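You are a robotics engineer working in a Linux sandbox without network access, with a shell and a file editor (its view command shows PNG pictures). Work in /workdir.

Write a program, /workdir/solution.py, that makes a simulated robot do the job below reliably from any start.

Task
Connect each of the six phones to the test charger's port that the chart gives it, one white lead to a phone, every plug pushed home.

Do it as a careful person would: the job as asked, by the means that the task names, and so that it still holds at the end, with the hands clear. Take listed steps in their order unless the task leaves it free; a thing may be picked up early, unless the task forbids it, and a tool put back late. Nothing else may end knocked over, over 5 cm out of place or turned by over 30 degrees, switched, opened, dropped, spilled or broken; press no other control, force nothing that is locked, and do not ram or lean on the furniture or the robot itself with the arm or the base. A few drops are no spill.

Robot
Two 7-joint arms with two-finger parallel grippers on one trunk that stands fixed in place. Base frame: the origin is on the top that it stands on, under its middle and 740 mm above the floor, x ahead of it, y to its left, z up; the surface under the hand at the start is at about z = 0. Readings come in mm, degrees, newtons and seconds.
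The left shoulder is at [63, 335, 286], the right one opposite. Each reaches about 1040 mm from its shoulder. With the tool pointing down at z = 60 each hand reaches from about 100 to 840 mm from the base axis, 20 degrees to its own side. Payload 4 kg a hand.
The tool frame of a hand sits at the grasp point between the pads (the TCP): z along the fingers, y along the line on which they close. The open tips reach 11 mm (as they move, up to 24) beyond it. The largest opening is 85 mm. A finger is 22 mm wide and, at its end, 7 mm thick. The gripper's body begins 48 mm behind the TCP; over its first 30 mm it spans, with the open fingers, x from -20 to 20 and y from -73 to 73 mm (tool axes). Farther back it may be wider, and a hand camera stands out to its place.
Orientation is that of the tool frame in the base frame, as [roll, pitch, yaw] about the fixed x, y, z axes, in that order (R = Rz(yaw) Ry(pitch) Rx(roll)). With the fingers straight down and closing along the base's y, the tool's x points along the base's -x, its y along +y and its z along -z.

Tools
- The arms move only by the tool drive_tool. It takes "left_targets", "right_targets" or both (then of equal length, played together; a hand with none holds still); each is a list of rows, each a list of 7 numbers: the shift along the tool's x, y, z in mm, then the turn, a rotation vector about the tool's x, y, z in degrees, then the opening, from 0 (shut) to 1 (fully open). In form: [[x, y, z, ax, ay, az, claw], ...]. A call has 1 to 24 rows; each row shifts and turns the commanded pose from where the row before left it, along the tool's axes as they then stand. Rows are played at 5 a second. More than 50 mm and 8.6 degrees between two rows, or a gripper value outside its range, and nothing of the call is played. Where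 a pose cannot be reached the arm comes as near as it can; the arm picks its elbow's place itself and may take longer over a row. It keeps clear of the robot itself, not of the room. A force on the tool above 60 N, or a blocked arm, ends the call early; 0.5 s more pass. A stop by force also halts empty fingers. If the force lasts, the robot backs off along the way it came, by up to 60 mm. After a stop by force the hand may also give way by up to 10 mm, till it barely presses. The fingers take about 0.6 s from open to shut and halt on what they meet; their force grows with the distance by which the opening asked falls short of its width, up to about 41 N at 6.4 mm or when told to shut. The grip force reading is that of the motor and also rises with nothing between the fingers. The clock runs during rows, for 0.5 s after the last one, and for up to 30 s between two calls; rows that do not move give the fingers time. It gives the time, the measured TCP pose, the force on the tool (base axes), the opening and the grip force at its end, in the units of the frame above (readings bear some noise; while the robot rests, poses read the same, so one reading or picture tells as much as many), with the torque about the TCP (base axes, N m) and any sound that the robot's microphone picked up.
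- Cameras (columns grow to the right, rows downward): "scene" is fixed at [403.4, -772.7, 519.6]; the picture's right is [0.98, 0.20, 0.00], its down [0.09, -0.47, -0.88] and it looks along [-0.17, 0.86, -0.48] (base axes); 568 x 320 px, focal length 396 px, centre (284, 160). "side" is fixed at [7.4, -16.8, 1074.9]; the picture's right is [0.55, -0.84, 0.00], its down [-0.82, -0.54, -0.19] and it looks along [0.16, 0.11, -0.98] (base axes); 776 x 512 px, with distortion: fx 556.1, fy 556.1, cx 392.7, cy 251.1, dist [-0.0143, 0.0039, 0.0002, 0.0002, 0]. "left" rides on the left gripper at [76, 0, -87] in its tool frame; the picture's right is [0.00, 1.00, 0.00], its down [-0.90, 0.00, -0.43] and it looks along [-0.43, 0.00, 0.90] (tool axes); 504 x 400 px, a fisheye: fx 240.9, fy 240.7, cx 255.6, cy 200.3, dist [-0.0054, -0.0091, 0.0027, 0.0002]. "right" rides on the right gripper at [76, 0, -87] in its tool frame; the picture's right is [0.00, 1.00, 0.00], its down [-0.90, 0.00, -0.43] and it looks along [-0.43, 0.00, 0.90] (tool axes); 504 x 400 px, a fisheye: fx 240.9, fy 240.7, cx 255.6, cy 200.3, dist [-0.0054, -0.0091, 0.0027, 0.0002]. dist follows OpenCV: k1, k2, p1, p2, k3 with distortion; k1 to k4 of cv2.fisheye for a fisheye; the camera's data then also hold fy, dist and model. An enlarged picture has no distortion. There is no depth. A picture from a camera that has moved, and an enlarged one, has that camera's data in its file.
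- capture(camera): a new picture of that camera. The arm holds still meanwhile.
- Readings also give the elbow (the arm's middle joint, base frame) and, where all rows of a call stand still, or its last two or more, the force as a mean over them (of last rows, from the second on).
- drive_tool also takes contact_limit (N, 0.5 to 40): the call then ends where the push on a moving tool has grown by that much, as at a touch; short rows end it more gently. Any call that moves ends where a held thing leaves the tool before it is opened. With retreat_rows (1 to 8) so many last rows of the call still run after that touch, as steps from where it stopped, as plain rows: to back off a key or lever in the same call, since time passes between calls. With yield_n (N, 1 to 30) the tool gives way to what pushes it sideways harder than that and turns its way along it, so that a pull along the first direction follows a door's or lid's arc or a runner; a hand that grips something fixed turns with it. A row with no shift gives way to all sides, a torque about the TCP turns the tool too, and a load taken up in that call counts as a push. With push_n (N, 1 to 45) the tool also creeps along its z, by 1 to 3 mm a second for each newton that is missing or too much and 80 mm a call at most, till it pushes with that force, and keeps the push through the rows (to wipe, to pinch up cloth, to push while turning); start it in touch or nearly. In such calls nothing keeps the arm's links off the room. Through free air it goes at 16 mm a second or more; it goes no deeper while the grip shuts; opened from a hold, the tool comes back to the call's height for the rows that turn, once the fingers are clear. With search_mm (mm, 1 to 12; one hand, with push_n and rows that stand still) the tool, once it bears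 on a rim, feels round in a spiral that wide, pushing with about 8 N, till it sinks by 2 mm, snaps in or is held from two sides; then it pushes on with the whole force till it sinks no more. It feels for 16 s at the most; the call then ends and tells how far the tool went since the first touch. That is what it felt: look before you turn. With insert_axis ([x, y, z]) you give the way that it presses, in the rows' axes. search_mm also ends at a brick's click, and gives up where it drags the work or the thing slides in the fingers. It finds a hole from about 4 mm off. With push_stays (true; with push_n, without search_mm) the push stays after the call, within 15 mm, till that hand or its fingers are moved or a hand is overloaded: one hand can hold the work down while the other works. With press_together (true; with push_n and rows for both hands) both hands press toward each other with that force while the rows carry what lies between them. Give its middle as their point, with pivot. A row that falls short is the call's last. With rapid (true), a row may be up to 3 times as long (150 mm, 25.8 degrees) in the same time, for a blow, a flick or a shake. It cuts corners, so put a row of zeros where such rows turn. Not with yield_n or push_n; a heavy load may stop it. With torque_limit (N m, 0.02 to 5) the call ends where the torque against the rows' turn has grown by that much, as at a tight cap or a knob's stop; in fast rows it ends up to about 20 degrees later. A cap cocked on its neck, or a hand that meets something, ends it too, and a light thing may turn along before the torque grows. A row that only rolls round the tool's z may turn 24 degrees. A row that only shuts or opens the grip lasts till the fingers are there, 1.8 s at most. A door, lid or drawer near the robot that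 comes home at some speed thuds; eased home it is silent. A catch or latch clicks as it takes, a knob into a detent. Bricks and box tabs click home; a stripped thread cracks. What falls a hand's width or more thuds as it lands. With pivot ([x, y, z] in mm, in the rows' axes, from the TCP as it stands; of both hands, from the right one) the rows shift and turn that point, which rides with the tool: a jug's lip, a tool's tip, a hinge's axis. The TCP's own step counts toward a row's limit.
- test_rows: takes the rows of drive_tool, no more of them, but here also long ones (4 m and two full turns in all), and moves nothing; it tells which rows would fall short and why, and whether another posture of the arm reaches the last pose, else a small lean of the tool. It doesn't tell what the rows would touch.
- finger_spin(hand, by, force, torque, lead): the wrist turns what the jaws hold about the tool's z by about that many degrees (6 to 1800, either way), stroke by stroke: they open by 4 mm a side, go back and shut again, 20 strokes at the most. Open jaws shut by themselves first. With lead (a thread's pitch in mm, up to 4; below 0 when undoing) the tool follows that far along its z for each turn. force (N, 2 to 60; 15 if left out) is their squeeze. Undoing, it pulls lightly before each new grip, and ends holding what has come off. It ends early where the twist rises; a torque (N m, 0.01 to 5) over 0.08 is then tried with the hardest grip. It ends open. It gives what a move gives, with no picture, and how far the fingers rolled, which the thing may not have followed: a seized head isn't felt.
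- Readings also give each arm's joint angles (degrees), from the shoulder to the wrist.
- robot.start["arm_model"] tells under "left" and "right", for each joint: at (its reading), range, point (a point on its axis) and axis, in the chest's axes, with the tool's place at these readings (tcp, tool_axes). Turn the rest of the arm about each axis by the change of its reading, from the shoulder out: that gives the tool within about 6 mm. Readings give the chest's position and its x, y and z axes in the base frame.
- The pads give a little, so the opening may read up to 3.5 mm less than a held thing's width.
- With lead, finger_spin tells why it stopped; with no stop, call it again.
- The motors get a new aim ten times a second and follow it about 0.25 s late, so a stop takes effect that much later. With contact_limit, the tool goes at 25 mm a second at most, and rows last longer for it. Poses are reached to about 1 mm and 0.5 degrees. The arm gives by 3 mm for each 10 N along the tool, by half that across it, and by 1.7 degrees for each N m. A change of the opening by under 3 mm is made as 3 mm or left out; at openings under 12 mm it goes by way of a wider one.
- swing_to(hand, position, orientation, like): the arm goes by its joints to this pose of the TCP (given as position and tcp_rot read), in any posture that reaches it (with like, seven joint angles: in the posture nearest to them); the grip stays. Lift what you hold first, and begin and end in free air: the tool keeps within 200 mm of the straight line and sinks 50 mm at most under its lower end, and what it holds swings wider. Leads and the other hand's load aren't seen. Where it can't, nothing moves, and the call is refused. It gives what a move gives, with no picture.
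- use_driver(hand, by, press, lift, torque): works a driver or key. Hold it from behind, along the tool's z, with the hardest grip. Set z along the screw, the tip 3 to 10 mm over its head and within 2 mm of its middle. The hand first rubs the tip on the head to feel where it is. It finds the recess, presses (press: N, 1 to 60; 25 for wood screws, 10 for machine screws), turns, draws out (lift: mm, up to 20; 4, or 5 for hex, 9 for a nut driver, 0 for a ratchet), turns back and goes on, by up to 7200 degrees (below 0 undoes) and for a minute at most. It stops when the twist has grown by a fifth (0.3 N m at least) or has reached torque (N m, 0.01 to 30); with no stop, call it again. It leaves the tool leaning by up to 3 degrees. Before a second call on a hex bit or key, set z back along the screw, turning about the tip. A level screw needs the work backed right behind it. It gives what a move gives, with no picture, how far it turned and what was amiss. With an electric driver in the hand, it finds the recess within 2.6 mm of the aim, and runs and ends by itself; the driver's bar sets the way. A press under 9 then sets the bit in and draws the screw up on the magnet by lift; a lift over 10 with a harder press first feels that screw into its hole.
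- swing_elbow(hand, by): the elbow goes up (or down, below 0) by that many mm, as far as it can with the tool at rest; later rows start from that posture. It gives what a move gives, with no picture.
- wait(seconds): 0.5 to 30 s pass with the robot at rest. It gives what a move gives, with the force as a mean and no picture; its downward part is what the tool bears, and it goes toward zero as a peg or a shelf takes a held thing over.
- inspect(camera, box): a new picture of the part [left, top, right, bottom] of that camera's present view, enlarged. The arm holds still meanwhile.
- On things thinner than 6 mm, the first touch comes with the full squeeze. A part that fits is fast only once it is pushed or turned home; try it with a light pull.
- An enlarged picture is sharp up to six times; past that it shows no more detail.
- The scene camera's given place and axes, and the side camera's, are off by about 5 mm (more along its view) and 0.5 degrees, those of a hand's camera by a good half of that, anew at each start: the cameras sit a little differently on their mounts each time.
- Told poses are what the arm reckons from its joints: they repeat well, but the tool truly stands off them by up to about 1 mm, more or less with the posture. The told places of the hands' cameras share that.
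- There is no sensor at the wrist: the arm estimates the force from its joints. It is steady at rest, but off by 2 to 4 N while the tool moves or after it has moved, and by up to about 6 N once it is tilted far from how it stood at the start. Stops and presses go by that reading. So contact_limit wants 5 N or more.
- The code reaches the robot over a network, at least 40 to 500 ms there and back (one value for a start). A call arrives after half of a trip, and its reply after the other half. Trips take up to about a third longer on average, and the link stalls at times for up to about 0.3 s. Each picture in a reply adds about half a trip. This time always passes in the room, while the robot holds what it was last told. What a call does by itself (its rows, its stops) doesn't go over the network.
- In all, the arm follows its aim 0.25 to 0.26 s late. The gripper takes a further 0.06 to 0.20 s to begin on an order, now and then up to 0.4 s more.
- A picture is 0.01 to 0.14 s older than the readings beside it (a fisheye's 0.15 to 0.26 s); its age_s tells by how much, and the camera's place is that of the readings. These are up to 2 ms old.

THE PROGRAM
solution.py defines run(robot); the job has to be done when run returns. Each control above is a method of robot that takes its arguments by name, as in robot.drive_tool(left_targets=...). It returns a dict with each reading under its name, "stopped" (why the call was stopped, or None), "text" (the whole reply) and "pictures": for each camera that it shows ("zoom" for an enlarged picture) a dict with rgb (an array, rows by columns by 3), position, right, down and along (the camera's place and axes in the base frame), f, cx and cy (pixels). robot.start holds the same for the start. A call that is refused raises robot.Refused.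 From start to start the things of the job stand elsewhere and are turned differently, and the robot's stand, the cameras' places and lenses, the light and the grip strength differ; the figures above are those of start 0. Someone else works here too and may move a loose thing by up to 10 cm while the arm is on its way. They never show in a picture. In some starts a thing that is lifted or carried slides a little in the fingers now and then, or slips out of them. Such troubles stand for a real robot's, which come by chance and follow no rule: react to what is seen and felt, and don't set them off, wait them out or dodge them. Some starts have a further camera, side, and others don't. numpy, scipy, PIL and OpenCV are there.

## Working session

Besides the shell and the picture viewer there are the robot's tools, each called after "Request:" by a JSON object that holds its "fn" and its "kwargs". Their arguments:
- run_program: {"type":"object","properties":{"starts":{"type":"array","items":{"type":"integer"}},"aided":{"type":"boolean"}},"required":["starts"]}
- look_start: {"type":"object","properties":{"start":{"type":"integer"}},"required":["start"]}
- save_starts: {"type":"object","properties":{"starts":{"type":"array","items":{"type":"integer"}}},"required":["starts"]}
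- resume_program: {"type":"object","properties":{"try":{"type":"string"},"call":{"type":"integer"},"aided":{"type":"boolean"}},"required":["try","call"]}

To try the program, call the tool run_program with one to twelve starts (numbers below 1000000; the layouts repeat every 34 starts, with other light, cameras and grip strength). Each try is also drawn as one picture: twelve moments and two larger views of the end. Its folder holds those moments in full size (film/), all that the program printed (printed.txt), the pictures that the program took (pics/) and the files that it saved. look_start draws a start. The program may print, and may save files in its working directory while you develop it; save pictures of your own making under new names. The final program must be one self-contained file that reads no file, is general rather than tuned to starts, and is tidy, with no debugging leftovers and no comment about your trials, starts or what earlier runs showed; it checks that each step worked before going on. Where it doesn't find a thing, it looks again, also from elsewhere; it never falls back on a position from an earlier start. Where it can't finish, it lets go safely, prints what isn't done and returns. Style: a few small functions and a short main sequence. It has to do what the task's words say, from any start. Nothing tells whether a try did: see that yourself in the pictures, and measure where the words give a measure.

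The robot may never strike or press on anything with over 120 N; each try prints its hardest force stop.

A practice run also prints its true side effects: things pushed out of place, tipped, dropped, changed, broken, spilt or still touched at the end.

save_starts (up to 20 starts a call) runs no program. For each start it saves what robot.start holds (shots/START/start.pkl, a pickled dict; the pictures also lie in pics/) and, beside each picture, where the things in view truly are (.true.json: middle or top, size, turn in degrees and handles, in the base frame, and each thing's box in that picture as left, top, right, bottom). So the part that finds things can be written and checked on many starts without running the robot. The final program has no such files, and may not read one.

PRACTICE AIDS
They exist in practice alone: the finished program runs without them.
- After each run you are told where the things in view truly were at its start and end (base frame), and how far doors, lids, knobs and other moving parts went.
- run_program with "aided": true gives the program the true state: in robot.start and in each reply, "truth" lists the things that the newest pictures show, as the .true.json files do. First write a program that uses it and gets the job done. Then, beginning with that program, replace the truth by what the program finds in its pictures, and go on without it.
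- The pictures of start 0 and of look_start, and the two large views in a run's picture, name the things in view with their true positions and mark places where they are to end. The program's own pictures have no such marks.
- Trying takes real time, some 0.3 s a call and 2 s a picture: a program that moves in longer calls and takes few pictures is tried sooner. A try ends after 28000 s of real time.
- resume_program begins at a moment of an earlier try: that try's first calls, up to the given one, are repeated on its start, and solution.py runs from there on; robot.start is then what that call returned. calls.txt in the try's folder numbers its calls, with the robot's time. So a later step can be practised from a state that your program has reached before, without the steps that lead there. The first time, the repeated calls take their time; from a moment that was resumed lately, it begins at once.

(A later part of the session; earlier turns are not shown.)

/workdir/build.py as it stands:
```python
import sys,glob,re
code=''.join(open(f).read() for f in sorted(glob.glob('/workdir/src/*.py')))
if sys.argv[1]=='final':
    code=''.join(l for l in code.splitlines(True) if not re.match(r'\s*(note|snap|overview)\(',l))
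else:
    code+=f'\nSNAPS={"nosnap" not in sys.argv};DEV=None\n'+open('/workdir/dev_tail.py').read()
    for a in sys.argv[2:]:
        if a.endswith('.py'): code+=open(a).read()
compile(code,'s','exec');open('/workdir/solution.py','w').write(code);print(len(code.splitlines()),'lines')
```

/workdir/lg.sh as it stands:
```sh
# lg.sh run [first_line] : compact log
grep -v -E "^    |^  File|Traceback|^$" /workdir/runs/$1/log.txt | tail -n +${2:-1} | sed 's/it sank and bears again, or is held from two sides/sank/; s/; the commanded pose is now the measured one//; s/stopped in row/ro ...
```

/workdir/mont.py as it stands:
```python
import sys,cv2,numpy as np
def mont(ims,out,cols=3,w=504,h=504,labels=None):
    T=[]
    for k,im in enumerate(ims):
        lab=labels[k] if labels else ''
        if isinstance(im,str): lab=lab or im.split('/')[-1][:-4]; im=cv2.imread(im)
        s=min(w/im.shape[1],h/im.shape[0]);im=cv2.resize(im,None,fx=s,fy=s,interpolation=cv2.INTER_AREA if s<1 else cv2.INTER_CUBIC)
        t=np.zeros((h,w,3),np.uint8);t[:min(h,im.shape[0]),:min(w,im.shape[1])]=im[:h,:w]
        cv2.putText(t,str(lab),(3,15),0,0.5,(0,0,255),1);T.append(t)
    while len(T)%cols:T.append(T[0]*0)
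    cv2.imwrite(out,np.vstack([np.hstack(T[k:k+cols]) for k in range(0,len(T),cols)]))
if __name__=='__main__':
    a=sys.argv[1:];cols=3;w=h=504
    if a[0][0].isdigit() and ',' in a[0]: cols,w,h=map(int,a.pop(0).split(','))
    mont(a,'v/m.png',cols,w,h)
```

```bash
cd /workdir && python3 build.py dev && cat dv.py
```

```text
850 lines
import glob,pickle,time,sys,json
exec(''.join(open(f).read() for f in sorted(glob.glob('/workdir/src/*.py'))))
from lib0 import loadpic
np.set_printoptions(precision=2,suppress=True,linewidth=200)
def note(*a): print(*a)
def rec(run): return pickle.load(open(f'/workdir/runs/{run}/rec.pkl','rb'))
def toolof(r,h): return shift(*r[h+'_position'])@turn('xyz',*r[h+'_tcp_rot'])
def camof(p):
    c=np.eye(4);c[:3]=np.column_stack([p[k] for k in('right','down','along','position')]);return c
def shots(run,want=None):
    files=sorted(f[:-4] for f in glob.glob(f'/workdir/runs/{run}/pics/*.png') if '/000_' not in f);out=[];last=None;M={};k=-1
    for r in rec(run):
        if 'left_position' in r: last=r
        if r['name'] in('capture','inspect') and k+1<len(files):
            k+=1;h=r['args']['camera'];T={a:toolof(last,a) for a in(LEFT,RIGHT)}
            if h in T and h not in M:
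                p=loadpic(files[k]);M[h]=np.linalg.solve(T[h],camof(p));M[h]=shift(*camera_error(View(p,camof(p)),T[h])[0])@M[h]
            if want is not None and not(want(r) if callable(want) else r['n'] in want): continue
            p=loadpic(files[k]);v=View(p,T[h]@M[h] if h in T else camof(p));v.file=files[k]+'.png';v.cam=h;v.T=T;v.r=r;v.last=last;v.run=run;out.append(v)
    return out
def draw(v,pts,col=(0,255,255),im=None):
    im=v.picture['rgb'][...,::-1].copy() if im is None else im
    for q in v.pixel(np.array(pts,float)): cv2.circle(im,tuple(int(round(x)) for x in q),2,col,-1)
    return im
def boxpts(F,w=6.5,t=4): return (grid([-t,t],[-w,w],[-12,12])@F[:3,:3].T+F[:3,3])
from mont import mont
```

Request:
{"fn": "run_program", "kwargs": {"starts": [0,1,2,3,4,5,6,7,8,9,10,11], "aided": true}}

```text
start 0: the program ran to its end; ended at 487 s after 224 calls; force stops 0; side effects: cr lead0 a is still touched; cr lead0 b is still touched; picture: runs/019_start0/film.png
truly, at the start (base frame, mm): white charging lead middle [184.0, 283.0, 2.0]; charging lead plug middle [154.0, 182.0, 4.0], turned -16.0 degrees; charging lead plug middle [194.0, 170.0, 4.0], turned -16.0 degrees; white charging lead middle [239.0, 362.0, 2.0]; charging lead plug middle [210.0, 256.0, 4.0], turned -4.0 degrees; charging lead plug middle [252.0, 252.0, 4.0], turned -4.0 degrees; white charging lead middle [379.0, 320.0, 2.0]; charging lead plug middle [306.0, 240.0, 4.0], turned -34.0 degrees; charging lead plug middle [341.0, 216.0, 4.0], turned -34.0 degrees; white charging lead middle [82.0, -174.0, 2.0]; charging lead plug middle [97.0, -65.0, 4.0], turned -19.0 degrees; charging lead plug middle [136.0, -79.0, 4.0], turned -19.0 degrees; white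 charging lead middle [217.0, -187.0, 2.0]; charging lead plug middle [185.0, -81.0, 4.0], turned 6.0 degrees; charging lead plug middle [227.0, -77.0, 4.0], turned 6.0 degrees; white charging lead middle [315.0, -290.0, 2.0]
truly, at the end (base frame, mm): white charging lead middle [363.0, -12.0, 201.0]; charging lead plug middle [420.0, 84.0, 188.0], turned 90.0 degrees; charging lead plug middle [266.0, -29.0, 132.0], turned -89.0 degrees; white charging lead middle [239.0, 362.0, 2.0]; charging lead plug middle [210.0, 256.0, 4.0], turned -4.0 degrees; charging lead plug middle [252.0, 252.0, 4.0], turned -4.0 degrees; white charging lead middle [379.0, 320.0, 2.0]; charging lead plug middle [306.0, 240.0, 4.0], turned -34.0 degrees; charging lead plug middle [341.0, 216.0, 4.0], turned -34.0 degrees; white charging lead middle [364.0, -30.0, 123.0]; charging lead plug middle [332.0, 45.0, 51.0], turned 89.0 degrees; charging lead plug middle [417.0, 5.0, 160.0], turned -89.0 degrees; white charging lead middle [385.0, 88.0, 138.0]; charging lead plug middle [334.0, 130.0, 51.0], turned 88.0 degrees; charging lead plug middle [417.0, 165.0, 159.0], turned -88.0 degrees; white charging lead middle [401.0, 138.0, 159.0]

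start 1: the program ran to its end; ended at 49 s after 20 calls; force stops 0; side effects: none; picture: runs/019_start1/film.png
truly, at the start (base frame, mm): white charging lead middle [167.0, 331.0, 2.0]; charging lead plug middle [169.0, 221.0, 4.0], turned 12.0 degrees; charging lead plug middle [210.0, 229.0, 4.0], turned 12.0 degrees; white charging lead middle [255.0, 413.0, 2.0]; charging lead plug middle [278.0, 306.0, 4.0], turned 23.0 degrees; charging lead plug middle [317.0, 322.0, 4.0], turned 23.0 degrees; white charging lead middle [420.0, 435.0, 2.0]; charging lead plug middle [384.0, 332.0, 4.0], turned -8.0 degrees; charging lead plug middle [426.0, 326.0, 4.0], turned -8.0 degrees; white charging lead middle [193.0, -71.0, 4.0]; charging lead plug middle [155.0, 35.0, 4.0], turned 1.0 degrees; charging lead plug middle [197.0, 36.0, 4.0], turned 1.0 degrees; white charging lead middle [223.0, -151.0, 2.0]; charging lead plug middle [157.0, -62.0, 4.0], turned 26.0 degrees; charging lead plug middle [195.0, -44.0, 4.0], turned 26.0 degrees; white charging lead middle [385.0, -246.0, 2.0]
truly, at the end (base frame, mm): white charging lead middle [167.0, 331.0, 2.0]; charging lead plug middle [169.0, 221.0, 4.0], turned 12.0 degrees; charging lead plug middle [210.0, 229.0, 4.0], turned 12.0 degrees; white charging lead middle [255.0, 413.0, 2.0]; charging lead plug middle [278.0, 306.0, 4.0], turned 23.0 degrees; charging lead plug middle [317.0, 322.0, 4.0], turned 23.0 degrees; white charging lead middle [420.0, 435.0, 2.0]; charging lead plug middle [384.0, 332.0, 4.0], turned -8.0 degrees; charging lead plug middle [426.0, 326.0, 4.0], turned -8.0 degrees; white charging lead middle [195.0, -68.0, 4.0]; charging lead plug middle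 [155.0, 35.0, 4.0], turned 1.0 degrees; charging lead plug middle [188.0, 39.0, 4.0], turned 7.0 degrees; white charging lead middle [223.0, -151.0, 2.0]; charging lead plug middle [157.0, -62.0, 4.0], turned 26.0 degrees; charging lead plug middle [195.0, -44.0, 4.0], turned 26.0 degrees; white charging lead middle [385.0, -246.0, 2.0]

start 2: the program ran to its end; ended at 455 s after 200 calls; force stops 0; side effects: cr lead3 a is still touched; picture: runs/019_start2/film.png
truly, at the start (base frame, mm): white charging lead middle [63.0, 153.0, 2.0]; charging lead plug middle [89.0, 46.0, 4.0], turned 25.0 degrees; charging lead plug middle [127.0, 64.0, 4.0], turned 25.0 degrees; white charging lead middle [266.0, 251.0, 2.0]; charging lead plug middle [223.0, 147.0, 4.0], turned -12.0 degrees; charging lead plug middle [264.0, 143.0, 4.0], turned -9.0 degrees; white charging lead middle [331.0, 276.0, 2.0]; charging lead plug middle [309.0, 171.0, 4.0], turned 1.0 degrees; charging lead plug middle [350.0, 167.0, 4.0], turned 5.0 degrees; white charging lead middle [167.0, -179.0, 3.0]; charging lead plug middle [92.0, -98.0, 4.0], turned 32.0 degrees; charging lead plug middle [128.0, -75.0, 4.0], turned 31.0 degrees; white charging lead middle [213.0, -222.0, 3.0]; charging lead plug middle [188.0, -115.0, 4.0], turned 3.0 degrees; charging lead plug middle [230.0, -113.0, 4.0], turned 3.0 degrees; white charging lead middle [418.0, -300.0, 2.0]
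truly, at the end (base frame, mm): white charging lead middle [63.0, 153.0, 2.0]; charging lead plug middle [89.0, 46.0, 4.0], turned 25.0 degrees; charging lead plug middle [127.0, 64.0, 4.0], turned 25.0 degrees; white charging lead middle [407.0, -79.0, 120.0]; charging lead plug middle [466.0, -45.0, 159.0], turned 91.0 degrees; charging lead plug middle [355.0, -5.0, 51.0], turned -89.0 degrees; white charging lead middle [331.0, 276.0, 2.0]; charging lead plug middle [309.0, 171.0, 4.0], turned 1.0 degrees; charging lead plug middle [350.0, 167.0, 4.0], turned 5.0 degrees; white charging lead middle [168.0, 228.0, 3.0]; charging lead plug middle [241.0, 149.0, 4.0], turned -139.0 degrees; charging lead plug middle [255.0, 164.0, 4.0], turned -126.0 degrees; white charging lead middle [424.0, 45.0, 131.0]; charging lead plug middle [354.0, 82.0, 52.0], turned 91.0 degrees; charging lead plug middle [467.0, 115.0, 159.0], turned -88.0 degrees; white charging lead middle [386.0, 151.0, 117.0]

start 3: the program ran to its end; ended at 806 s after 272 calls; force stops 0; side effects: none; picture: runs/019_start3/film.png
truly, at the start (base frame, mm): white charging lead middle [101.0, 597.0, 2.0]; charging lead plug middle [131.0, 491.0, 4.0], turned 27.0 degrees; charging lead plug middle [169.0, 510.0, 4.0], turned 27.0 degrees; white charging lead middle [246.0, 672.0, 2.0]; charging lead plug middle [189.0, 578.0, 4.0], turned -21.0 degrees; charging lead plug middle [228.0, 563.0, 4.0], turned -21.0 degrees; white charging lead middle [344.0, 715.0, 2.0]; charging lead plug middle [386.0, 613.0, 4.0], turned 33.0 degrees; charging lead plug middle [421.0, 636.0, 4.0], turned 33.0 degrees; white charging lead middle [76.0, 140.0, 2.0]; charging lead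 plug middle [126.0, 239.0, 4.0], turned -38.0 degrees; charging lead plug middle [159.0, 213.0, 4.0], turned -38.0 degrees; white charging lead middle [251.0, 88.0, 2.0]; charging lead plug middle [268.0, 197.0, 4.0], turned -20.0 degrees; charging lead plug middle [307.0, 183.0, 4.0], turned -20.0 degrees; white charging lead middle [393.0, 84.0, 2.0]
truly, at the end (base frame, mm): white charging lead middle [153.0, -173.0, 9.0]; charging lead plug middle [224.0, -304.0, 6.0], turned 38.0 degrees; charging lead plug middle [239.0, -61.0, 22.0], turned 152.0 degrees; white charging lead middle [335.0, -174.0, 15.0]; charging lead plug middle [253.0, -43.0, 10.0], turned -148.0 degrees; charging lead plug middle [253.0, -296.0, 6.0], turned -57.0 degrees; white charging lead middle [318.0, -186.0, 14.0]; charging lead plug middle [238.0, -46.0, 9.0], turned -141.0 degrees; charging lead plug middle [242.0, -322.0, 6.0], turned -47.0 degrees; white charging lead middle [437.0, 496.0, 155.0]; charging lead plug middle [359.0, 462.0, 51.0], turned 101.0 degrees; charging lead plug middle [467.0, 595.0, 159.0], turned -88.0 degrees; white charging lead middle [424.0, 553.0, 86.0]; charging lead plug middle [466.0, 515.0, 159.0], turned -93.0 degrees; charging lead plug middle [351.0, 504.0, 51.0], turned 101.0 degrees; white charging lead middle [393.0, 462.0, 130.0]

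start 4: the program ran to its end; ended at 551 s after 254 calls; force stops 0; side effects: cr lead1 b is still touched; cr lead1 is still touched; cr lead3 is still touched; cr lead5 is still touched; picture: runs/019_start4/film.png
truly, at the start (base frame, mm): white charging lead middle [145.0, 407.0, 2.0]; charging lead plug middle [162.0, 298.0, 4.0], turned 20.0 degrees; charging lead plug middle [201.0, 312.0, 4.0], turned 20.0 degrees; white charging lead middle [263.0, 359.0, 2.0]; charging lead plug middle [245.0, 250.0, 4.0], turned 2.0 degrees; charging lead plug middle [287.0, 252.0, 4.0], turned 2.0 degrees; white charging lead middle [417.0, 382.0, 2.0]; charging lead plug middle [383.0, 279.0, 4.0], turned -11.0 degrees; charging lead plug middle [424.0, 271.0, 4.0], turned -11.0 degrees; white charging lead middle [164.0, -148.0, 2.0]; charging lead plug middle [178.0, -39.0, 4.0], turned -18.0 degrees; charging lead plug middle [218.0, -52.0, 4.0], turned -18.0 degrees; white charging lead middle [257.0, -146.0, 2.0]; charging lead plug middle [263.0, -35.0, 4.0], turned -14.0 degrees; charging lead plug middle [304.0, -46.0, 4.0], turned -14.0 degrees; white charging lead middle [427.0, -209.0, 2.0]
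truly, at the end (base frame, mm): white charging lead middle [145.0, 407.0, 2.0]; charging lead plug middle [162.0, 298.0, 4.0], turned 20.0 degrees; charging lead plug middle [201.0, 312.0, 4.0], turned 20.0 degrees; white charging lead middle [414.0, 37.0, 117.0]; charging lead plug middle [466.0, 55.0, 159.0], turned 91.0 degrees; charging lead plug middle [377.0, 116.0, 57.0], turned -91.0 degrees; white charging lead middle [417.0, 382.0, 2.0]; charging lead plug middle [383.0, 279.0, 4.0], turned -11.0 degrees; charging lead plug middle [424.0, 271.0, 4.0], turned -11.0 degrees; white charging lead middle [443.0, 194.0, 162.0]; charging lead plug middle [373.0, 158.0, 51.0], turned 89.0 degrees; charging lead plug middle [467.0, 295.0, 159.0], turned -87.0 degrees; white charging lead middle [427.0, 269.0, 121.0]; charging lead plug middle [467.0, 216.0, 159.0], turned -93.0 degrees; charging lead plug middle [373.0, 203.0, 52.0], turned 90.0 degrees; white charging lead middle [394.0, 147.0, 111.0]

start 5: the program ran to its end; ended at 279 s after 125 calls; force stops 0; side effects: cr lead5 b is still touched; cr lead5 is still touched; picture: runs/019_start5/film.png
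truly, at the start (base frame, mm): white charging lead middle [226.0, 240.0, 3.0]; charging lead plug middle [210.0, 144.0, 4.0], turned -19.0 degrees; charging lead plug middle [250.0, 130.0, 4.0], turned -19.0 degrees; white charging lead middle [172.0, 313.0, 2.0]; charging lead plug middle [168.0, 203.0, 4.0], turned 9.0 degrees; charging lead plug middle [210.0, 210.0, 4.0], turned 9.0 degrees; white charging lead middle [275.0, 326.0, 2.0]; charging lead plug middle [287.0, 216.0, 4.0], turned 18.0 degrees; charging lead plug middle [327.0, 229.0, 4.0], turned 18.0 degrees; white charging lead middle [44.0, -187.0, 2.0]; charging lead plug middle [83.0, -84.0, 4.0], turned -31.0 degrees; charging lead plug middle [119.0, -106.0, 4.0], turned -31.0 degrees; white charging lead middle [224.0, -204.0, 2.0]; charging lead plug middle [198.0, -97.0, 4.0], turned 3.0 degrees; charging lead plug middle [240.0, -95.0, 4.0], turned 3.0 degrees; white charging lead middle [394.0, -271.0, 2.0]
truly, at the end (base frame, mm): white charging lead middle [226.0, 240.0, 3.0]; charging lead plug middle [210.0, 144.0, 4.0], turned -19.0 degrees; charging lead plug middle [250.0, 130.0, 4.0], turned -19.0 degrees; white charging lead middle [172.0, 313.0, 2.0]; charging lead plug middle [168.0, 203.0, 4.0], turned 9.0 degrees; charging lead plug middle [210.0, 210.0, 4.0], turned 9.0 degrees; white charging lead middle [275.0, 326.0, 2.0]; charging lead plug middle [287.0, 216.0, 4.0], turned 18.0 degrees; charging lead plug middle [327.0, 229.0, 4.0], turned 18.0 degrees; white charging lead middle [44.0, -187.0, 2.0]; charging lead plug middle [83.0, -84.0, 4.0], turned -31.0 degrees; charging lead plug middle [119.0, -106.0, 4.0], turned -31.0 degrees; white charging lead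 middle [382.0, 213.0, 120.0]; charging lead plug middle [417.0, 165.0, 159.0], turned -92.0 degrees; charging lead plug middle [346.0, 144.0, 51.0], turned 85.0 degrees; white charging lead middle [325.0, 196.0, 134.0]

start 6: the program ran to its end; ended at 793 s after 369 calls; force stops 0; side effects: none; picture: runs/019_start6/film.png
truly, at the start (base frame, mm): white charging lead middle [105.0, 197.0, 2.0]; charging lead plug middle [135.0, 91.0, 4.0], turned 27.0 degrees; charging lead plug middle [172.0, 110.0, 4.0], turned 27.0 degrees; white charging lead middle [250.0, 272.0, 2.0]; charging lead plug middle [209.0, 170.0, 4.0], turned -11.0 degrees; charging lead plug middle [251.0, 162.0, 4.0], turned -11.0 degrees; white charging lead middle [340.0, 347.0, 2.0]; charging lead plug middle [365.0, 240.0, 4.0], turned 25.0 degrees; charging lead plug middle [403.0, 257.0, 4.0], turned 25.0 degrees; white charging lead middle [208.0, -231.0, 2.0]; charging lead plug middle [156.0, -134.0, 4.0], turned 17.0 degrees; charging lead plug middle [196.0, -121.0, 4.0], turned 17.0 degrees; white charging lead middle [296.0, -250.0, 2.0]; charging lead plug middle [285.0, -140.0, 4.0], turned -5.0 degrees; charging lead plug middle [327.0, -144.0, 4.0], turned -5.0 degrees; white charging lead middle [387.0, -248.0, 2.0]
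truly, at the end (base frame, mm): white charging lead middle [427.0, 142.0, 165.0]; charging lead plug middle [467.0, 245.0, 159.0], turned 92.0 degrees; charging lead plug middle [358.0, 110.0, 51.0], turned -83.0 degrees; white charging lead middle [422.0, -121.0, 125.0]; charging lead plug middle [467.0, -75.0, 159.0], turned 91.0 degrees; charging lead plug middle [381.0, -57.0, 51.0], turned -82.0 degrees; white charging lead middle [395.0, -117.0, 118.0]; charging lead plug middle [467.0, -155.0, 159.0], turned 90.0 degrees; charging lead plug middle [376.0, -15.0, 51.0], turned -82.0 degrees; white charging lead middle [415.0, -10.0, 102.0]; charging lead plug middle [364.0, 68.0, 51.0], turned 98.0 degrees; charging lead plug middle [467.0, 5.0, 159.0], turned -89.0 degrees; white charging lead middle [416.0, 215.0, 119.0]; charging lead plug middle [467.0, 165.0, 159.0], turned -92.0 degrees; charging lead plug middle [353.0, 152.0, 51.0], turned 99.0 degrees; white charging lead middle [384.0, 96.0, 115.0]

start 7: the program ran to its end; ended at 424 s after 172 calls; force stops 0; side effects: cr lead5 a is still touched; cr lead5 b is still touched; cr lead3 is still touched; picture: runs/019_start7/film.png
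truly, at the start (base frame, mm): white charging lead middle [184.0, 178.0, 2.0]; charging lead plug middle [116.0, 91.0, 4.0], turned -27.0 degrees; charging lead plug middle [154.0, 72.0, 4.0], turned -27.0 degrees; white charging lead middle [285.0, 164.0, 4.0]; charging lead plug middle [226.0, 69.0, 4.0], turned 11.0 degrees; charging lead plug middle [267.0, 77.0, 4.0], turned 11.0 degrees; white charging lead middle [337.0, 237.0, 2.0]; charging lead plug middle [253.0, 165.0, 4.0], turned -38.0 degrees; charging lead plug middle [286.0, 139.0, 4.0], turned -39.0 degrees; white charging lead middle [224.0, -227.0, 2.0]; charging lead plug middle [191.0, -122.0, 4.0], turned 7.0 degrees; charging lead plug middle [233.0, -117.0, 4.0], turned 7.0 degrees; white charging lead middle [319.0, -232.0, 2.0]; charging lead plug middle [283.0, -128.0, 4.0], turned 8.0 degrees; charging lead plug middle [324.0, -122.0, 4.0], turned 8.0 degrees; white charging lead middle [405.0, -316.0, 2.0]
truly, at the end (base frame, mm): white charging lead middle [184.0, 178.0, 2.0]; charging lead plug middle [116.0, 91.0, 4.0], turned -27.0 degrees; charging lead plug middle [154.0, 72.0, 4.0], turned -27.0 degrees; white charging lead middle [287.0, 164.0, 4.0]; charging lead plug middle [239.0, 69.0, 4.0], turned 22.0 degrees; charging lead plug middle [268.0, 78.0, 4.0], turned 13.0 degrees; white charging lead middle [337.0, 237.0, 2.0]; charging lead plug middle [253.0, 165.0, 4.0], turned -39.0 degrees; charging lead plug middle [286.0, 140.0, 4.0], turned -39.0 degrees; white charging lead middle [448.0, 92.0, 158.0]; charging lead plug middle [387.0, 48.0, 51.0], turned 93.0 degrees; charging lead plug middle [467.0, 195.0, 159.0], turned -88.0 degrees; white charging lead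 middle [419.0, 162.0, 124.0]; charging lead plug middle [467.0, 115.0, 159.0], turned -91.0 degrees; charging lead plug middle [385.0, 90.0, 51.0], turned 94.0 degrees; white charging lead middle [351.0, 12.0, 165.0]

start 8: the program ran to its end; ended at 276 s after 127 calls; force stops 0; side effects: cr lead5 b is still touched; cr lead5 is still touched; picture: runs/019_start8/film.png
truly, at the start (base frame, mm): white charging lead middle [162.0, 283.0, 2.0]; charging lead plug middle [131.0, 177.0, 4.0], turned -5.0 degrees; charging lead plug middle [173.0, 174.0, 4.0], turned -5.0 degrees; white charging lead middle [219.0, 175.0, 2.0]; charging lead plug middle [210.0, 65.0, 4.0], turned 7.0 degrees; charging lead plug middle [252.0, 70.0, 4.0], turned 7.0 degrees; white charging lead middle [368.0, 322.0, 2.0]; charging lead plug middle [372.0, 212.0, 4.0], turned 13.0 degrees; charging lead plug middle [413.0, 222.0, 4.0], turned 13.0 degrees; white charging lead middle [172.0, -221.0, 2.0]; charging lead plug middle [192.0, -112.0, 4.0], turned -22.0 degrees; charging lead plug middle [231.0, -128.0, 4.0], turned -22.0 degrees; white charging lead middle [251.0, -297.0, 2.0]; charging lead plug middle [259.0, -187.0, 4.0], turned -15.0 degrees; charging lead plug middle [300.0, -198.0, 4.0], turned -15.0 degrees; white charging lead middle [375.0, -328.0, 2.0]
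truly, at the end (base frame, mm): white charging lead middle [162.0, 283.0, 2.0]; charging lead plug middle [131.0, 177.0, 4.0], turned -5.0 degrees; charging lead plug middle [173.0, 174.0, 4.0], turned -5.0 degrees; white charging lead middle [219.0, 175.0, 2.0]; charging lead plug middle [210.0, 65.0, 4.0], turned 7.0 degrees; charging lead plug middle [252.0, 70.0, 4.0], turned 7.0 degrees; white charging lead middle [368.0, 322.0, 2.0]; charging lead plug middle [372.0, 212.0, 4.0], turned 13.0 degrees; charging lead plug middle [413.0, 222.0, 4.0], turned 13.0 degrees; white charging lead middle [424.0, 169.0, 123.0]; charging lead plug middle [467.0, 115.0, 159.0], turned -92.0 degrees; charging lead plug middle [367.0, 110.0, 51.0], turned 86.0 degrees; white charging lead middle [251.0, -297.0, 2.0]; charging lead plug middle [259.0, -187.0, 4.0], turned -15.0 degrees; charging lead plug middle [300.0, -198.0, 4.0], turned -15.0 degrees; white charging lead middle [364.0, 153.0, 142.0]

start 9: the program ran to its end; ended at 212 s after 80 calls; force stops 0; side effects: cr lead3 a is still touched; picture: runs/019_start9/film.png
truly, at the start (base frame, mm): white charging lead middle [272.0, 160.0, 2.0]; charging lead plug middle [213.0, 81.0, 4.0], turned -25.0 degrees; charging lead plug middle [251.0, 63.0, 4.0], turned -25.0 degrees; white charging lead middle [257.0, 337.0, 2.0]; charging lead plug middle [267.0, 228.0, 4.0], turned 16.0 degrees; charging lead plug middle [307.0, 240.0, 4.0], turned 16.0 degrees; white charging lead middle [363.0, 278.0, 2.0]; charging lead plug middle [354.0, 168.0, 4.0], turned 7.0 degrees; charging lead plug middle [396.0, 173.0, 4.0], turned 7.0 degrees; white charging lead middle [132.0, -237.0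, 4.0]; charging lead plug middle [80.0, -136.0, 4.0], turned 16.0 degrees; charging lead plug middle [124.0, -130.0, 4.0], turned 18.0 degrees; white charging lead middle [150.0, -183.0, 3.0]; charging lead plug middle [169.0, -75.0, 4.0], turned -23.0 degrees; charging lead plug middle [209.0, -89.0, 4.0], turned -17.0 degrees; white charging lead middle [399.0, -331.0, 2.0]
truly, at the end (base frame, mm): white charging lead middle [272.0, 160.0, 2.0]; charging lead plug middle [213.0, 81.0, 4.0], turned -25.0 degrees; charging lead plug middle [251.0, 63.0, 4.0], turned -25.0 degrees; white charging lead middle [257.0, 337.0, 2.0]; charging lead plug middle [267.0, 228.0, 4.0], turned 16.0 degrees; charging lead plug middle [307.0, 240.0, 4.0], turned 16.0 degrees; white charging lead middle [363.0, 278.0, 2.0]; charging lead plug middle [354.0, 168.0, 4.0], turned 7.0 degrees; charging lead plug middle [396.0, 173.0, 4.0], turned 7.0 degrees; white charging lead middle [226.0, 59.0, 8.0]; charging lead plug middle [189.0, -34.0, 4.0], turned -14.0 degrees; charging lead plug middle [171.0, -39.0, 4.0], turned -33.0 degrees; white charging lead middle [417.0, 53.0, 131.0]; charging lead plug middle [345.0, 94.0, 51.0], turned 103.0 degrees; white charging lead middle [399.0, -331.0, 2.0]; charging lead plug middle [382.0, -222.0, 4.0], turned -2.0 degrees

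start 10: the program ran to its end; ended at 279 s after 103 calls; force stops 0; side effects: cr lead5 a is still touched; cr lead5 b is still touched; cr lead5 is still touched; picture: runs/019_start10/film.png
truly, at the start (base frame, mm): white charging lead middle [204.0, 332.0, 2.0]; charging lead plug middle [185.0, 224.0, 4.0], turned 1.0 degrees; charging lead plug middle [227.0, 224.0, 4.0], turned 1.0 degrees; white charging lead middle [322.0, 395.0, 2.0]; charging lead plug middle [272.0, 296.0, 4.0], turned -15.0 degrees; charging lead plug middle [313.0, 285.0, 4.0], turned -15.0 degrees; white charging lead middle [408.0, 401.0, 2.0]; charging lead plug middle [376.0, 296.0, 4.0], turned -6.0 degrees; charging lead plug middle [418.0, 292.0, 4.0], turned -6.0 degrees; white charging lead middle [95.0, -113.0, 2.0]; charging lead plug middle [92.0, -2.0, 4.0], turned -9.0 degrees; charging lead plug middle [133.0, -9.0, 4.0], turned -9.0 degrees; white charging lead middle [282.0, -85.0, 2.0]; charging lead plug middle [219.0, 3.0, 4.0], turned 29.0 degrees; charging lead plug middle [256.0, 24.0, 4.0], turned 29.0 degrees; white charging lead middle [354.0, -246.0, 3.0]
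truly, at the end (base frame, mm): white charging lead middle [204.0, 332.0, 2.0]; charging lead plug middle [185.0, 224.0, 4.0], turned 1.0 degrees; charging lead plug middle [227.0, 224.0, 4.0], turned 1.0 degrees; white charging lead middle [322.0, 395.0, 2.0]; charging lead plug middle [272.0, 296.0, 4.0], turned -15.0 degrees; charging lead plug middle [313.0, 285.0, 4.0], turned -15.0 degrees; white charging lead middle [408.0, 401.0, 2.0]; charging lead plug middle [376.0, 296.0, 4.0], turned -6.0 degrees; charging lead plug middle [418.0, 292.0, 4.0], turned -6.0 degrees; white charging lead middle [95.0, -113.0, 2.0]; charging lead plug middle [92.0, -2.0, 4.0], turned -9.0 degrees; charging lead plug middle [133.0, -9.0, 4.0], turned -9.0 degrees; white charging lead middle [426.0, 254.0, 117.0]; charging lead plug middle [467.0, 215.0, 159.0], turned -92.0 degrees; charging lead plug middle [388.0, 180.0, 51.0], turned 87.0 degrees; white charging lead middle [285.0, 77.0, 325.0]

start 11: the program ran to its end; ended at 384 s after 143 calls; force stops 0; side effects: none; picture: runs/019_start11/film.png
truly, at the start (base frame, mm): white charging lead middle [123.0, 542.0, 2.0]; charging lead plug middle [118.0, 432.0, 4.0], turned 8.0 degrees; charging lead plug middle [159.0, 439.0, 4.0], turned 8.0 degrees; white charging lead middle [221.0, 515.0, 2.0]; charging lead plug middle [201.0, 407.0, 4.0], turned 0.0 degrees; charging lead plug middle [243.0, 407.0, 4.0], turned 0.0 degrees; white charging lead middle [427.0, 613.0, 2.0]; charging lead plug middle [372.0, 518.0, 4.0], turned -19.0 degrees; charging lead plug middle [411.0, 504.0, 4.0], turned -19.0 degrees; white charging lead middle [284.0, -54.0, 3.0]; charging lead plug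 middle [261.0, 47.0, 4.0], turned 0.0 degrees; charging lead plug middle [303.0, 46.0, 4.0], turned 0.0 degrees; white charging lead middle [222.0, 29.0, 2.0]; charging lead plug middle [190.0, 135.0, 4.0], turned 6.0 degrees; charging lead plug middle [232.0, 139.0, 4.0], turned 6.0 degrees; white charging lead middle [389.0, -44.0, 2.0]
truly, at the end (base frame, mm): white charging lead middle [123.0, 542.0, 2.0]; charging lead plug middle [118.0, 432.0, 4.0], turned 8.0 degrees; charging lead plug middle [159.0, 439.0, 4.0], turned 8.0 degrees; white charging lead middle [221.0, 515.0, 2.0]; charging lead plug middle [201.0, 407.0, 4.0], turned 0.0 degrees; charging lead plug middle [243.0, 407.0, 4.0], turned 0.0 degrees; white charging lead middle [427.0, 613.0, 2.0]; charging lead plug middle [372.0, 518.0, 4.0], turned -19.0 degrees; charging lead plug middle [411.0, 504.0, 4.0], turned -19.0 degrees; white charging lead middle [417.0, 472.0, 111.0]; charging lead plug middle [466.0, 415.0, 159.0], turned -92.0 degrees; charging lead plug middle [357.0, 415.0, 51.0], turned 90.0 degrees; white charging lead middle [393.0, 476.0, 112.0]; charging lead plug middle [467.0, 495.0, 159.0], turned -90.0 degrees; charging lead plug middle [356.0, 372.0, 51.0], turned 90.0 degrees; white charging lead middle [391.0, -42.0, 2.0]
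```

```bash
cd /workdir; for s in 0 1 2 3 4 5 6 7 8 9 10 11; do echo "== $s"; bash lg.sh 019_start$s 1 170 | tail -n 7; done
```

```text
== 0
207   452 held by right [-0.35 1.02 -0.69] 0.60
209   456 closed left [12.9]
219   480 hanging at [1.33 8.2 6.3] 0.64 [12.6 -18.5 -97.5]
221   484 closed right [7.7]
224   487 socket [417.8 83.9 146.5] 0.75 held 0.53 0.37 1.27
Trouble: the socket was not seen
224   487 END real 1025.26
== 1
 10    20 None
 13    35 plugs right ([350.1 -147.0 105.3 0.92] [195.1 34.7 91.6 0.92] [153.5 33.9 92.4 0.91] [389.3 -135.5 105.8 0.90] [193.5 -43.1 115.6 0.83] [156.4 -60.8 116.4 0.82]
 16    42 pick [195.1 34.7 91.6 0.92] ([195.9 36.6 91.6 0.96])
 19    48 closed right [12.7]
 20    49   ! row 5 (right hand): the held thing left the tool
Trouble: row 5 (right hand): the held thing left the tool
 20    49 END real 62.21
== 2
184   402 pushed 14 [0.37 -0.49 -3.5] True None
191   430 plugs right ()
194   441 plugs right ([307.3 171.8 -88.0 0.92] [253.5 165.1 -36.0 0.92] [238.2 149.2 -50.2 0.91] [348.4 168.2 -84.0 0.91] [126.1 64.0 -66.7 0.90])
197   449 pick [238.2 149.2 -50.2 0.91] ([239.1 148.4 -49.8 0.93])
200   455 closed right [0.00]
Trouble: the right hand did not get the plug
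200   455 END real 1043.25
== 3
252   727 pick [168.5 511.0 -64.0 0.93] ([169.3 509.3 -63.6 0.97])
255   732 closed left [13.2]
265   780 plugs right ()
268   793 plugs right ()
272   805 plugs left ()
Trouble: no lead was found
272   805 END real 1470.44
== 4
247   545 touch [-1.06 -0.31 -8.1]
248   546 pushed 14 [-1.06 -0.31 -8.0] False None
249   548 pushed 20 [-1.06 -0.21 -7.9] False None
250   549 pushed 26 [-2.3 -0.19 -7.5] False None
251   551 pushed 32 [-4.2 -0.16 -6.6] False None
Trouble: the plug did not go home
252   551 END real 1172.51
== 5
120   273 touch [-0.24 0.48 -6.1]
121   274 pushed 14 [-0.45 0.40 -6.0] False None
122   276 pushed 20 [-0.46 0.30 -6.0] False None
123   277 pushed 26 [-0.47 0.20 -6.0] False None
124   279 pushed 32 [-0.48 0.10 -6.0] False None
Trouble: the plug did not go home
125   279 END real 610.34
== 6
357   776 charger [365.0 44.4 6.1] 1.11
359   778 socket [374.2 -14.7 38.5] 2.01 held 0.53 1.33 0.90
361   780 touch [-1.30 -1.06 -5.6]
362   781 pushed 14 [-1.6 -0.30 -4.0] False None
363   783   !  heard: snap
363   783 pushed 20 [-1.21 -0.25 -0.47] True None
367   793 END real 1711.49
== 7
167   417 touch [0.17 0.92 -3.4]
168   419 pushed 14 [1.07 0.92 -3.4] False None
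169   420 pushed 20 [1.07 0.92 -3.4] False None
170   422 pushed 26 [1.07 0.92 -3.4] False None
171   424 pushed 32 [1.18 0.82 -3.3] False None
Trouble: the plug did not go home
172   424 END real 896.89
== 8
122   270 touch [0.38 0.22 -6.2]
123   271 pushed 14 [-0.26 -0.14 -5.5] False None
124   273 pushed 20 [-0.27 -0.24 -5.5] False None
125   274 pushed 26 [-0.17 -0.25 -5.5] False None
126   275 pushed 32 [-0.18 -0.35 -5.5] False None
Trouble: the plug did not go home
127   275 END real 623.99
== 9
 66   171   !  heard: snap
 66   171 pushed 20 [0.20 -0.40 -3.0] True None
 73   191 plugs right ([381.5 -224.0 86.7 0.88] [423.3 -227.5 85.8 0.83] [191.4 -35.4 -96.4 0.77])
 77   205 pick [191.4 -35.4 -96.4 0.77] ([190.8 -34.7 -97.3 0.81])
 80   212 closed right [0.00]
Trouble: the right hand did not get the plug
 80   212 END real 399.67
== 10
 83   222   REFUSED swing_to it found no way there; nothing moved [110.4 13.5 70.9 81.5 167.2 -94.0 8.6] [-12.1 -2.5 -54.6 109.8 112.3 -45.2 -93.5] [265.0 135.7 452.9]
 88   240 held by right [0.86 0.09 -0.17] 0.56
 90   246 closed left [13.0]
100   274 hanging at [3.6 -6.1 -3.8] 0.42 [0.00 -0.17 -100.0]
102   279 closed right [15.1]
Trouble: the right hand did not get the plug
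102   279 END real 583.83
== 11
128   327 pushed 20 [-1.18 0.19 1.7] True None
136   354 plugs right ([387.9 61.2 82.7 0.89] [429.1 54.7 83.1 0.80])
139   375 pick [387.9 61.2 82.7 0.89] ([387.7 60.8 84.0 0.95])
142   382 closed right [13.2]
143   383   ! row 4 (right hand): the held thing left the tool
Trouble: row 4 (right hand): the held thing left the tool
143   383 END real 757.96
```

```bash
cd /workdir && bash lg.sh 019_start6 1 110 | grep -v -E "plugs|pick|closed|calib|survey" | head -120
```

```text
 10    21 None
 21    53   REFUSED swing_to it found no way there; nothing moved [50.9 7.8 -6.9 80.2 1.00 91.9 -153.5] [-12.1
 26    73 held by right [-0.17 -0.00 0.52] 0.57
 39   104 hanging at [-0.67 17.9 -1.9] 0.60 [0.17 -0.00 -100.0]
 44   111 socket [468.7 164.8 146.5] 2.40 held 0.40 1.04 1.39
 46   114 touch [0.37 0.04 -5.0]
 47   115 pushed 14 [0.49 -0.16 -4.0] False None
 48   116   !  heard: snap
 48   116 pushed 20 [0.47 -0.06 0.40] True None
 54   129 held by right [-0.09 -4.9 -4.8] 0.42
 60   137 charger [366.5 47.1 8.7] 1.72
 62   139 socket [351.2 152.5 38.5] 2.06 held 1.74 -0.78 0.95
 64   141 touch [-0.21 -0.83 -4.8]
 65   142   !  heard: snap
 65   142 pushed 14 [-0.20 -0.61 -0.23] True None
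 85   192 held by right [-1.8 0.56 3.1] 0.59
 98   225 hanging at [3.1 14.3 6.4] 0.65 [2.7 -2.8 -99.9]
103   232 socket [467.5 245.1 146.5] 2.32 held 1.30 3.00 1.41
105   235 touch [0.64 0.14 -4.5]
106   236   !  heard: snap
106   236 pushed 14 [1.05 -0.06 -0.52] True None
112   248 held by right [0.69 -1.9 -2.9] 0.40
118   256 charger [365.1 46.2 7.4] 1.64
120   257 socket [357.9 110.5 38.5] 1.99 held 0.52 -0.26 0.95
122   259 touch [0.29 -0.35 -4.2]
123   261   !  heard: snap
123   261 pushed 14 [0.04 -0.79 -0.00] True None
138   297   REFUSED swing_to it found no way there; nothing moved [106.9 12.0 64.8 81.2 169.2 -93.5 47.3] [-12
143   315 held by right [0.17 0.93 0.35] 0.55
155   344 hanging at [5.2 -5.5 -0.09] 0.62 [10.4 -14.2 -98.4]
160   351 socket [467.8 84.9 146.5] 2.47 held 0.39 0.11 1.37
162   353 touch [0.20 0.44 -4.3]
163   354   !  heard: snap
163   354 pushed 14 [0.40 -0.06 0.30] True None
169   367 held by right [0.60 -4.1 -0.60] 0.42
175   375 charger [366.2 44.7 8.0] 1.65
177   377 socket [368.8 27.1 38.5] 1.96 held -1.25 1.19 0.79
179   380 touch [-0.08 -0.52 -3.3]
180   381 pushed 14 [-0.25 -0.55 -2.0] False None
181   382   !  heard: snap
181   382 pushed 20 [-0.46 -0.69 1.7] True None
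201   443 held by right [0.09 -0.09 -0.09] 0.59
213   471 hanging at [4.1 20.0 -2.4] 0.68 [12.3 -18.2 -97.6]
218   478 socket [467.8 4.1 146.5] 2.22 held -0.26 -0.22 1.25
220   481 touch [0.29 0.26 -6.3]
221   482 pushed 14 [1.6 0.45 -6.3] False None
222   483 pushed 20 [1.7 0.55 -6.2] False None
223   485   !  heard: snap
223   485 pushed 26 [2.7 -0.27 1.31] True None
229   498 held by right [0.43 0.00 -2.2] 0.39
235   506 charger [363.8 52.3 9.5] 1.61
237   508 socket [362.9 68.8 38.5] 2.11 held -0.77 1.81 0.82
239   511 touch [-0.16 -0.42 -3.7]
240   512 pushed 14 [-0.32 -0.96 -1.8] False None
241   513   !  heard: snap
241   513 pushed 20 [-0.24 -0.76 1.6] True None
263   579 held by right [0.00 0.46 -0.43] 0.60
275   607 hanging at [5.2 17.0 3.3] 0.69 [17.8 -33.1 -92.7]
280   614 socket [468.2 -75.3 146.5] 2.02 held 0.99 1.33 1.40
282   617 touch [0.50 -0.36 -5.2]
283   618   !  heard: snap
283   618 pushed 14 [0.92 0.14 -0.60] True None
289   632 held by right [0.17 -1.02 -2.2] 0.48
295   640 charger [362.4 44.4 8.9] 1.43
297   642 socket [380.2 -56.0 38.5] 2.14 held 0.02 1.56 0.89
299   644 touch [0.45 -0.44 -5.1]
300   646 pushed 14 [0.19 -0.80 -1.7] False None
301   647   !  heard: snap
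301   647 pushed 20 [-0.06 -0.74 0.59] True None
323   712 held by right [0.35 0.46 -0.17] 0.60
335   740 hanging at [6.6 16.6 2.2] 0.73 [21.1 -45.1 -86.8]
340   747 socket [468.3 -154.8 146.5] 1.89 held 0.49 -0.19 1.38
342   750 touch [0.23 1.01 -6.2]
343   751 pushed 14 [1.6 1.19 -6.6] False None
344   753 pushed 20 [1.6 1.09 -6.5] False None
345   754   !  heard: snap
345   754 pushed 26 [2.4 0.48 1.31] True None
351   768 held by right [0.35 -2.9 -2.6] 0.53
357   776 charger [365.0 44.4 6.1] 1.11
359   778 socket [374.2 -14.7 38.5] 2.01 held 0.53 1.33 0.90
361   780 touch [-1.30 -1.06 -5.6]
362   781 pushed 14 [-1.6 -0.30 -4.0] False None
363   783   !  heard: snap
363   783 pushed 20 [-1.21 -0.25 -0.47] True None
367   793 END real 1711.49
```

```bash
cd /workdir
ls runs/019_start6/ runs/019_start6/film; ls runs/019_start6/pics | tail -5; ls runs/019_start5/pics | tail -8; cat mont.py
```

```text
runs/019_start6/:
calls.txt
film
film.png
log.txt
pics
printed.txt
rec.pkl
solution.py
state.pkl

runs/019_start6/film:
00_0s.png
01_23s.png
02_67s.png
03_95s.png
04_128s.png
05_186s.png
06_235s.png
07_327s.png
08_417s.png
09_524s.png
10_723s.png
11_793s.png
408_left.png
410_zoom.json
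410_zoom.png
418_side.json
418_side.png
138_zoom.json
138_zoom.png
144_left.json
144_left.png
146_zoom.json
146_zoom.png
154_zoom.json
154_zoom.png
import sys,cv2,numpy as np
def mont(ims,out,cols=3,w=504,h=504,labels=None):
    T=[]
    for k,im in enumerate(ims):
        lab=labels[k] if labels else ''
        if isinstance(im,str): lab=lab or im.split('/')[-1][:-4]; im=cv2.imread(im)
        s=min(w/im.shape[1],h/im.shape[0]);im=cv2.resize(im,None,fx=s,fy=s,interpolation=cv2.INTER_AREA if s<1 else cv2.INTER_CUBIC)
        t=np.zeros((h,w,3),np.uint8);t[:min(h,im.shape[0]),:min(w,im.shape[1])]=im[:h,:w]
        cv2.putText(t,str(lab),(3,15),0,0.5,(0,0,255),1);T.append(t)
    while len(T)%cols:T.append(T[0]*0)
    cv2.imwrite(out,np.vstack([np.hstack(T[k:k+cols]) for k in range(0,len(T),cols)]))
if __name__=='__main__':
    a=sys.argv[1:];cols=3;w=h=504
    if a[0][0].isdigit() and ',' in a[0]: cols,w,h=map(int,a.pop(0).split(','))
    mont(a,'v/m.png',cols,w,h)
```

View /workdir/runs/019_start6/film.png

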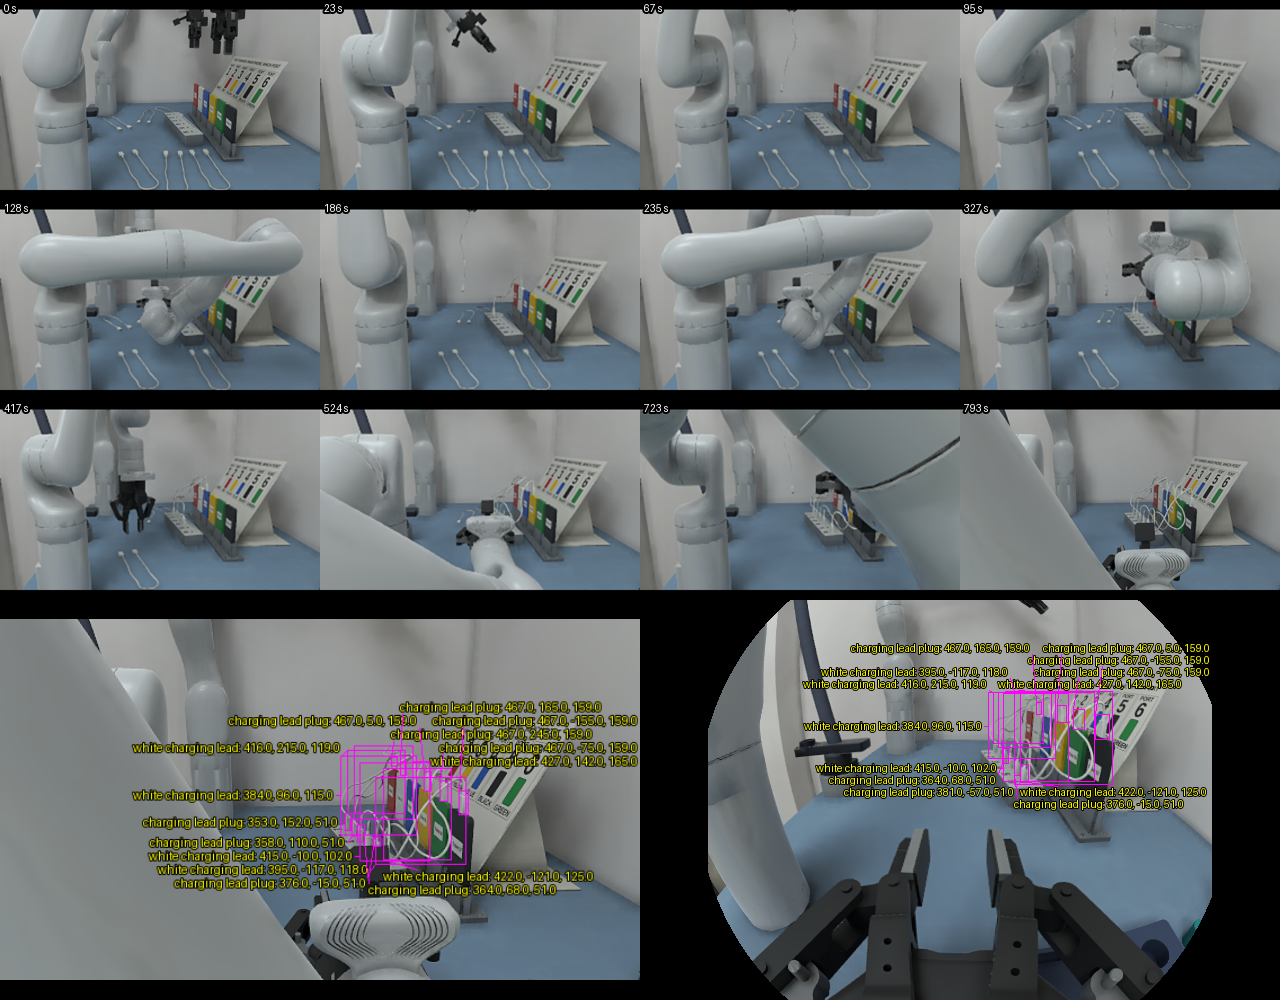

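```bash
cd /workdir && for s in 4 5 7 8; do echo "== $s"; bash lg.sh 019_start$s 1 130 | tail -n 16 | head -n 10; done; L=""; for s in 4 5 7 8; do L="$L $(ls runs/019_start$s/pics/*zoom.png | tail -2) $(ls runs/019_start$s/pics/*left.png | tail -1)"; done; python3 mont.py 6,330,330 $L
```

```text
== 4
227   511 socket [467.9 55.1 146.5] 2.33 held -0.99 0.74 1.25
229   515 touch [0.82 0.14 -4.6]
230   516 pushed 14 [1.14 0.24 -3.2] False None
231   518   !  heard: snap
231   518 pushed 20 [1.20 0.14 1.07] True None
237   531 held by right [0.00 -4.1 -4.1] 0.45
239   535 closed left [13.2]
243   540 charger [368.9 99.3 1.24] 1.45
245   542 socket [371.0 116.4 38.5] 1.96 held 1.87 -0.63 0.76
247   545 touch [-1.06 -0.31 -8.1]
== 5
100   239 socket [417.0 245.2 146.5] 2.39 held 1.07 3.04 1.30
102   242 touch [0.87 -0.24 -6.2]
103   243 pushed 14 [1.7 -0.04 -2.5] False None
104   244   !  heard: snap
104   244 pushed 20 [1.6 -0.04 -0.86] True None
110   259 held by right [-1.38 0.19 -0.17] 0.42
112   263 closed left [14.4]
116   269 charger [334.1 38.5 -5.7] 1.66
118   270 socket [339.1 102.5 38.5] 1.84 held -0.39 -1.11 0.32
120   273 touch [-0.24 0.48 -6.1]
== 7
128   317 pushed 26 [-0.60 -0.43 1.32] True None
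135   336 plugs right ([384.1 -204.2 87.1 0.90] [424.9 -206.4 86.7 0.81])
138   347 pick [384.1 -204.2 87.1 0.90] ([387.3 -205.4 88.4 0.94])
141   353 closed right [13.1]
148   374 held by right [-1.30 0.83 -0.17] 0.49
150   378 closed left [12.8]
160   405 hanging at [5.3 2.8 -2.8] 0.61 [15.9 -25.8 -95.3]
162   410 closed right [7.7]
165   414 socket [468.6 35.4 146.5] 2.38 held -0.41 3.41 1.40
167   417 touch [0.17 0.92 -3.4]
== 8
102   237 socket [467.0 195.5 146.5] 2.29 held 1.44 2.18 1.24
104   239 touch [0.20 -0.34 -4.4]
105   241 pushed 14 [1.25 0.16 -3.1] False None
106   242   !  heard: snap
106   242 pushed 20 [1.32 0.36 1.29] True None
112   256 held by right [1.7 -0.83 -0.69] 0.42
114   260 closed left [14.4]
118   266 charger [360.4 3.7 -3.0] 1.73
120   268 socket [364.2 67.8 38.5] 1.95 held -3.04 -1.56 0.47
122   270 touch [0.38 0.22 -6.2]
```

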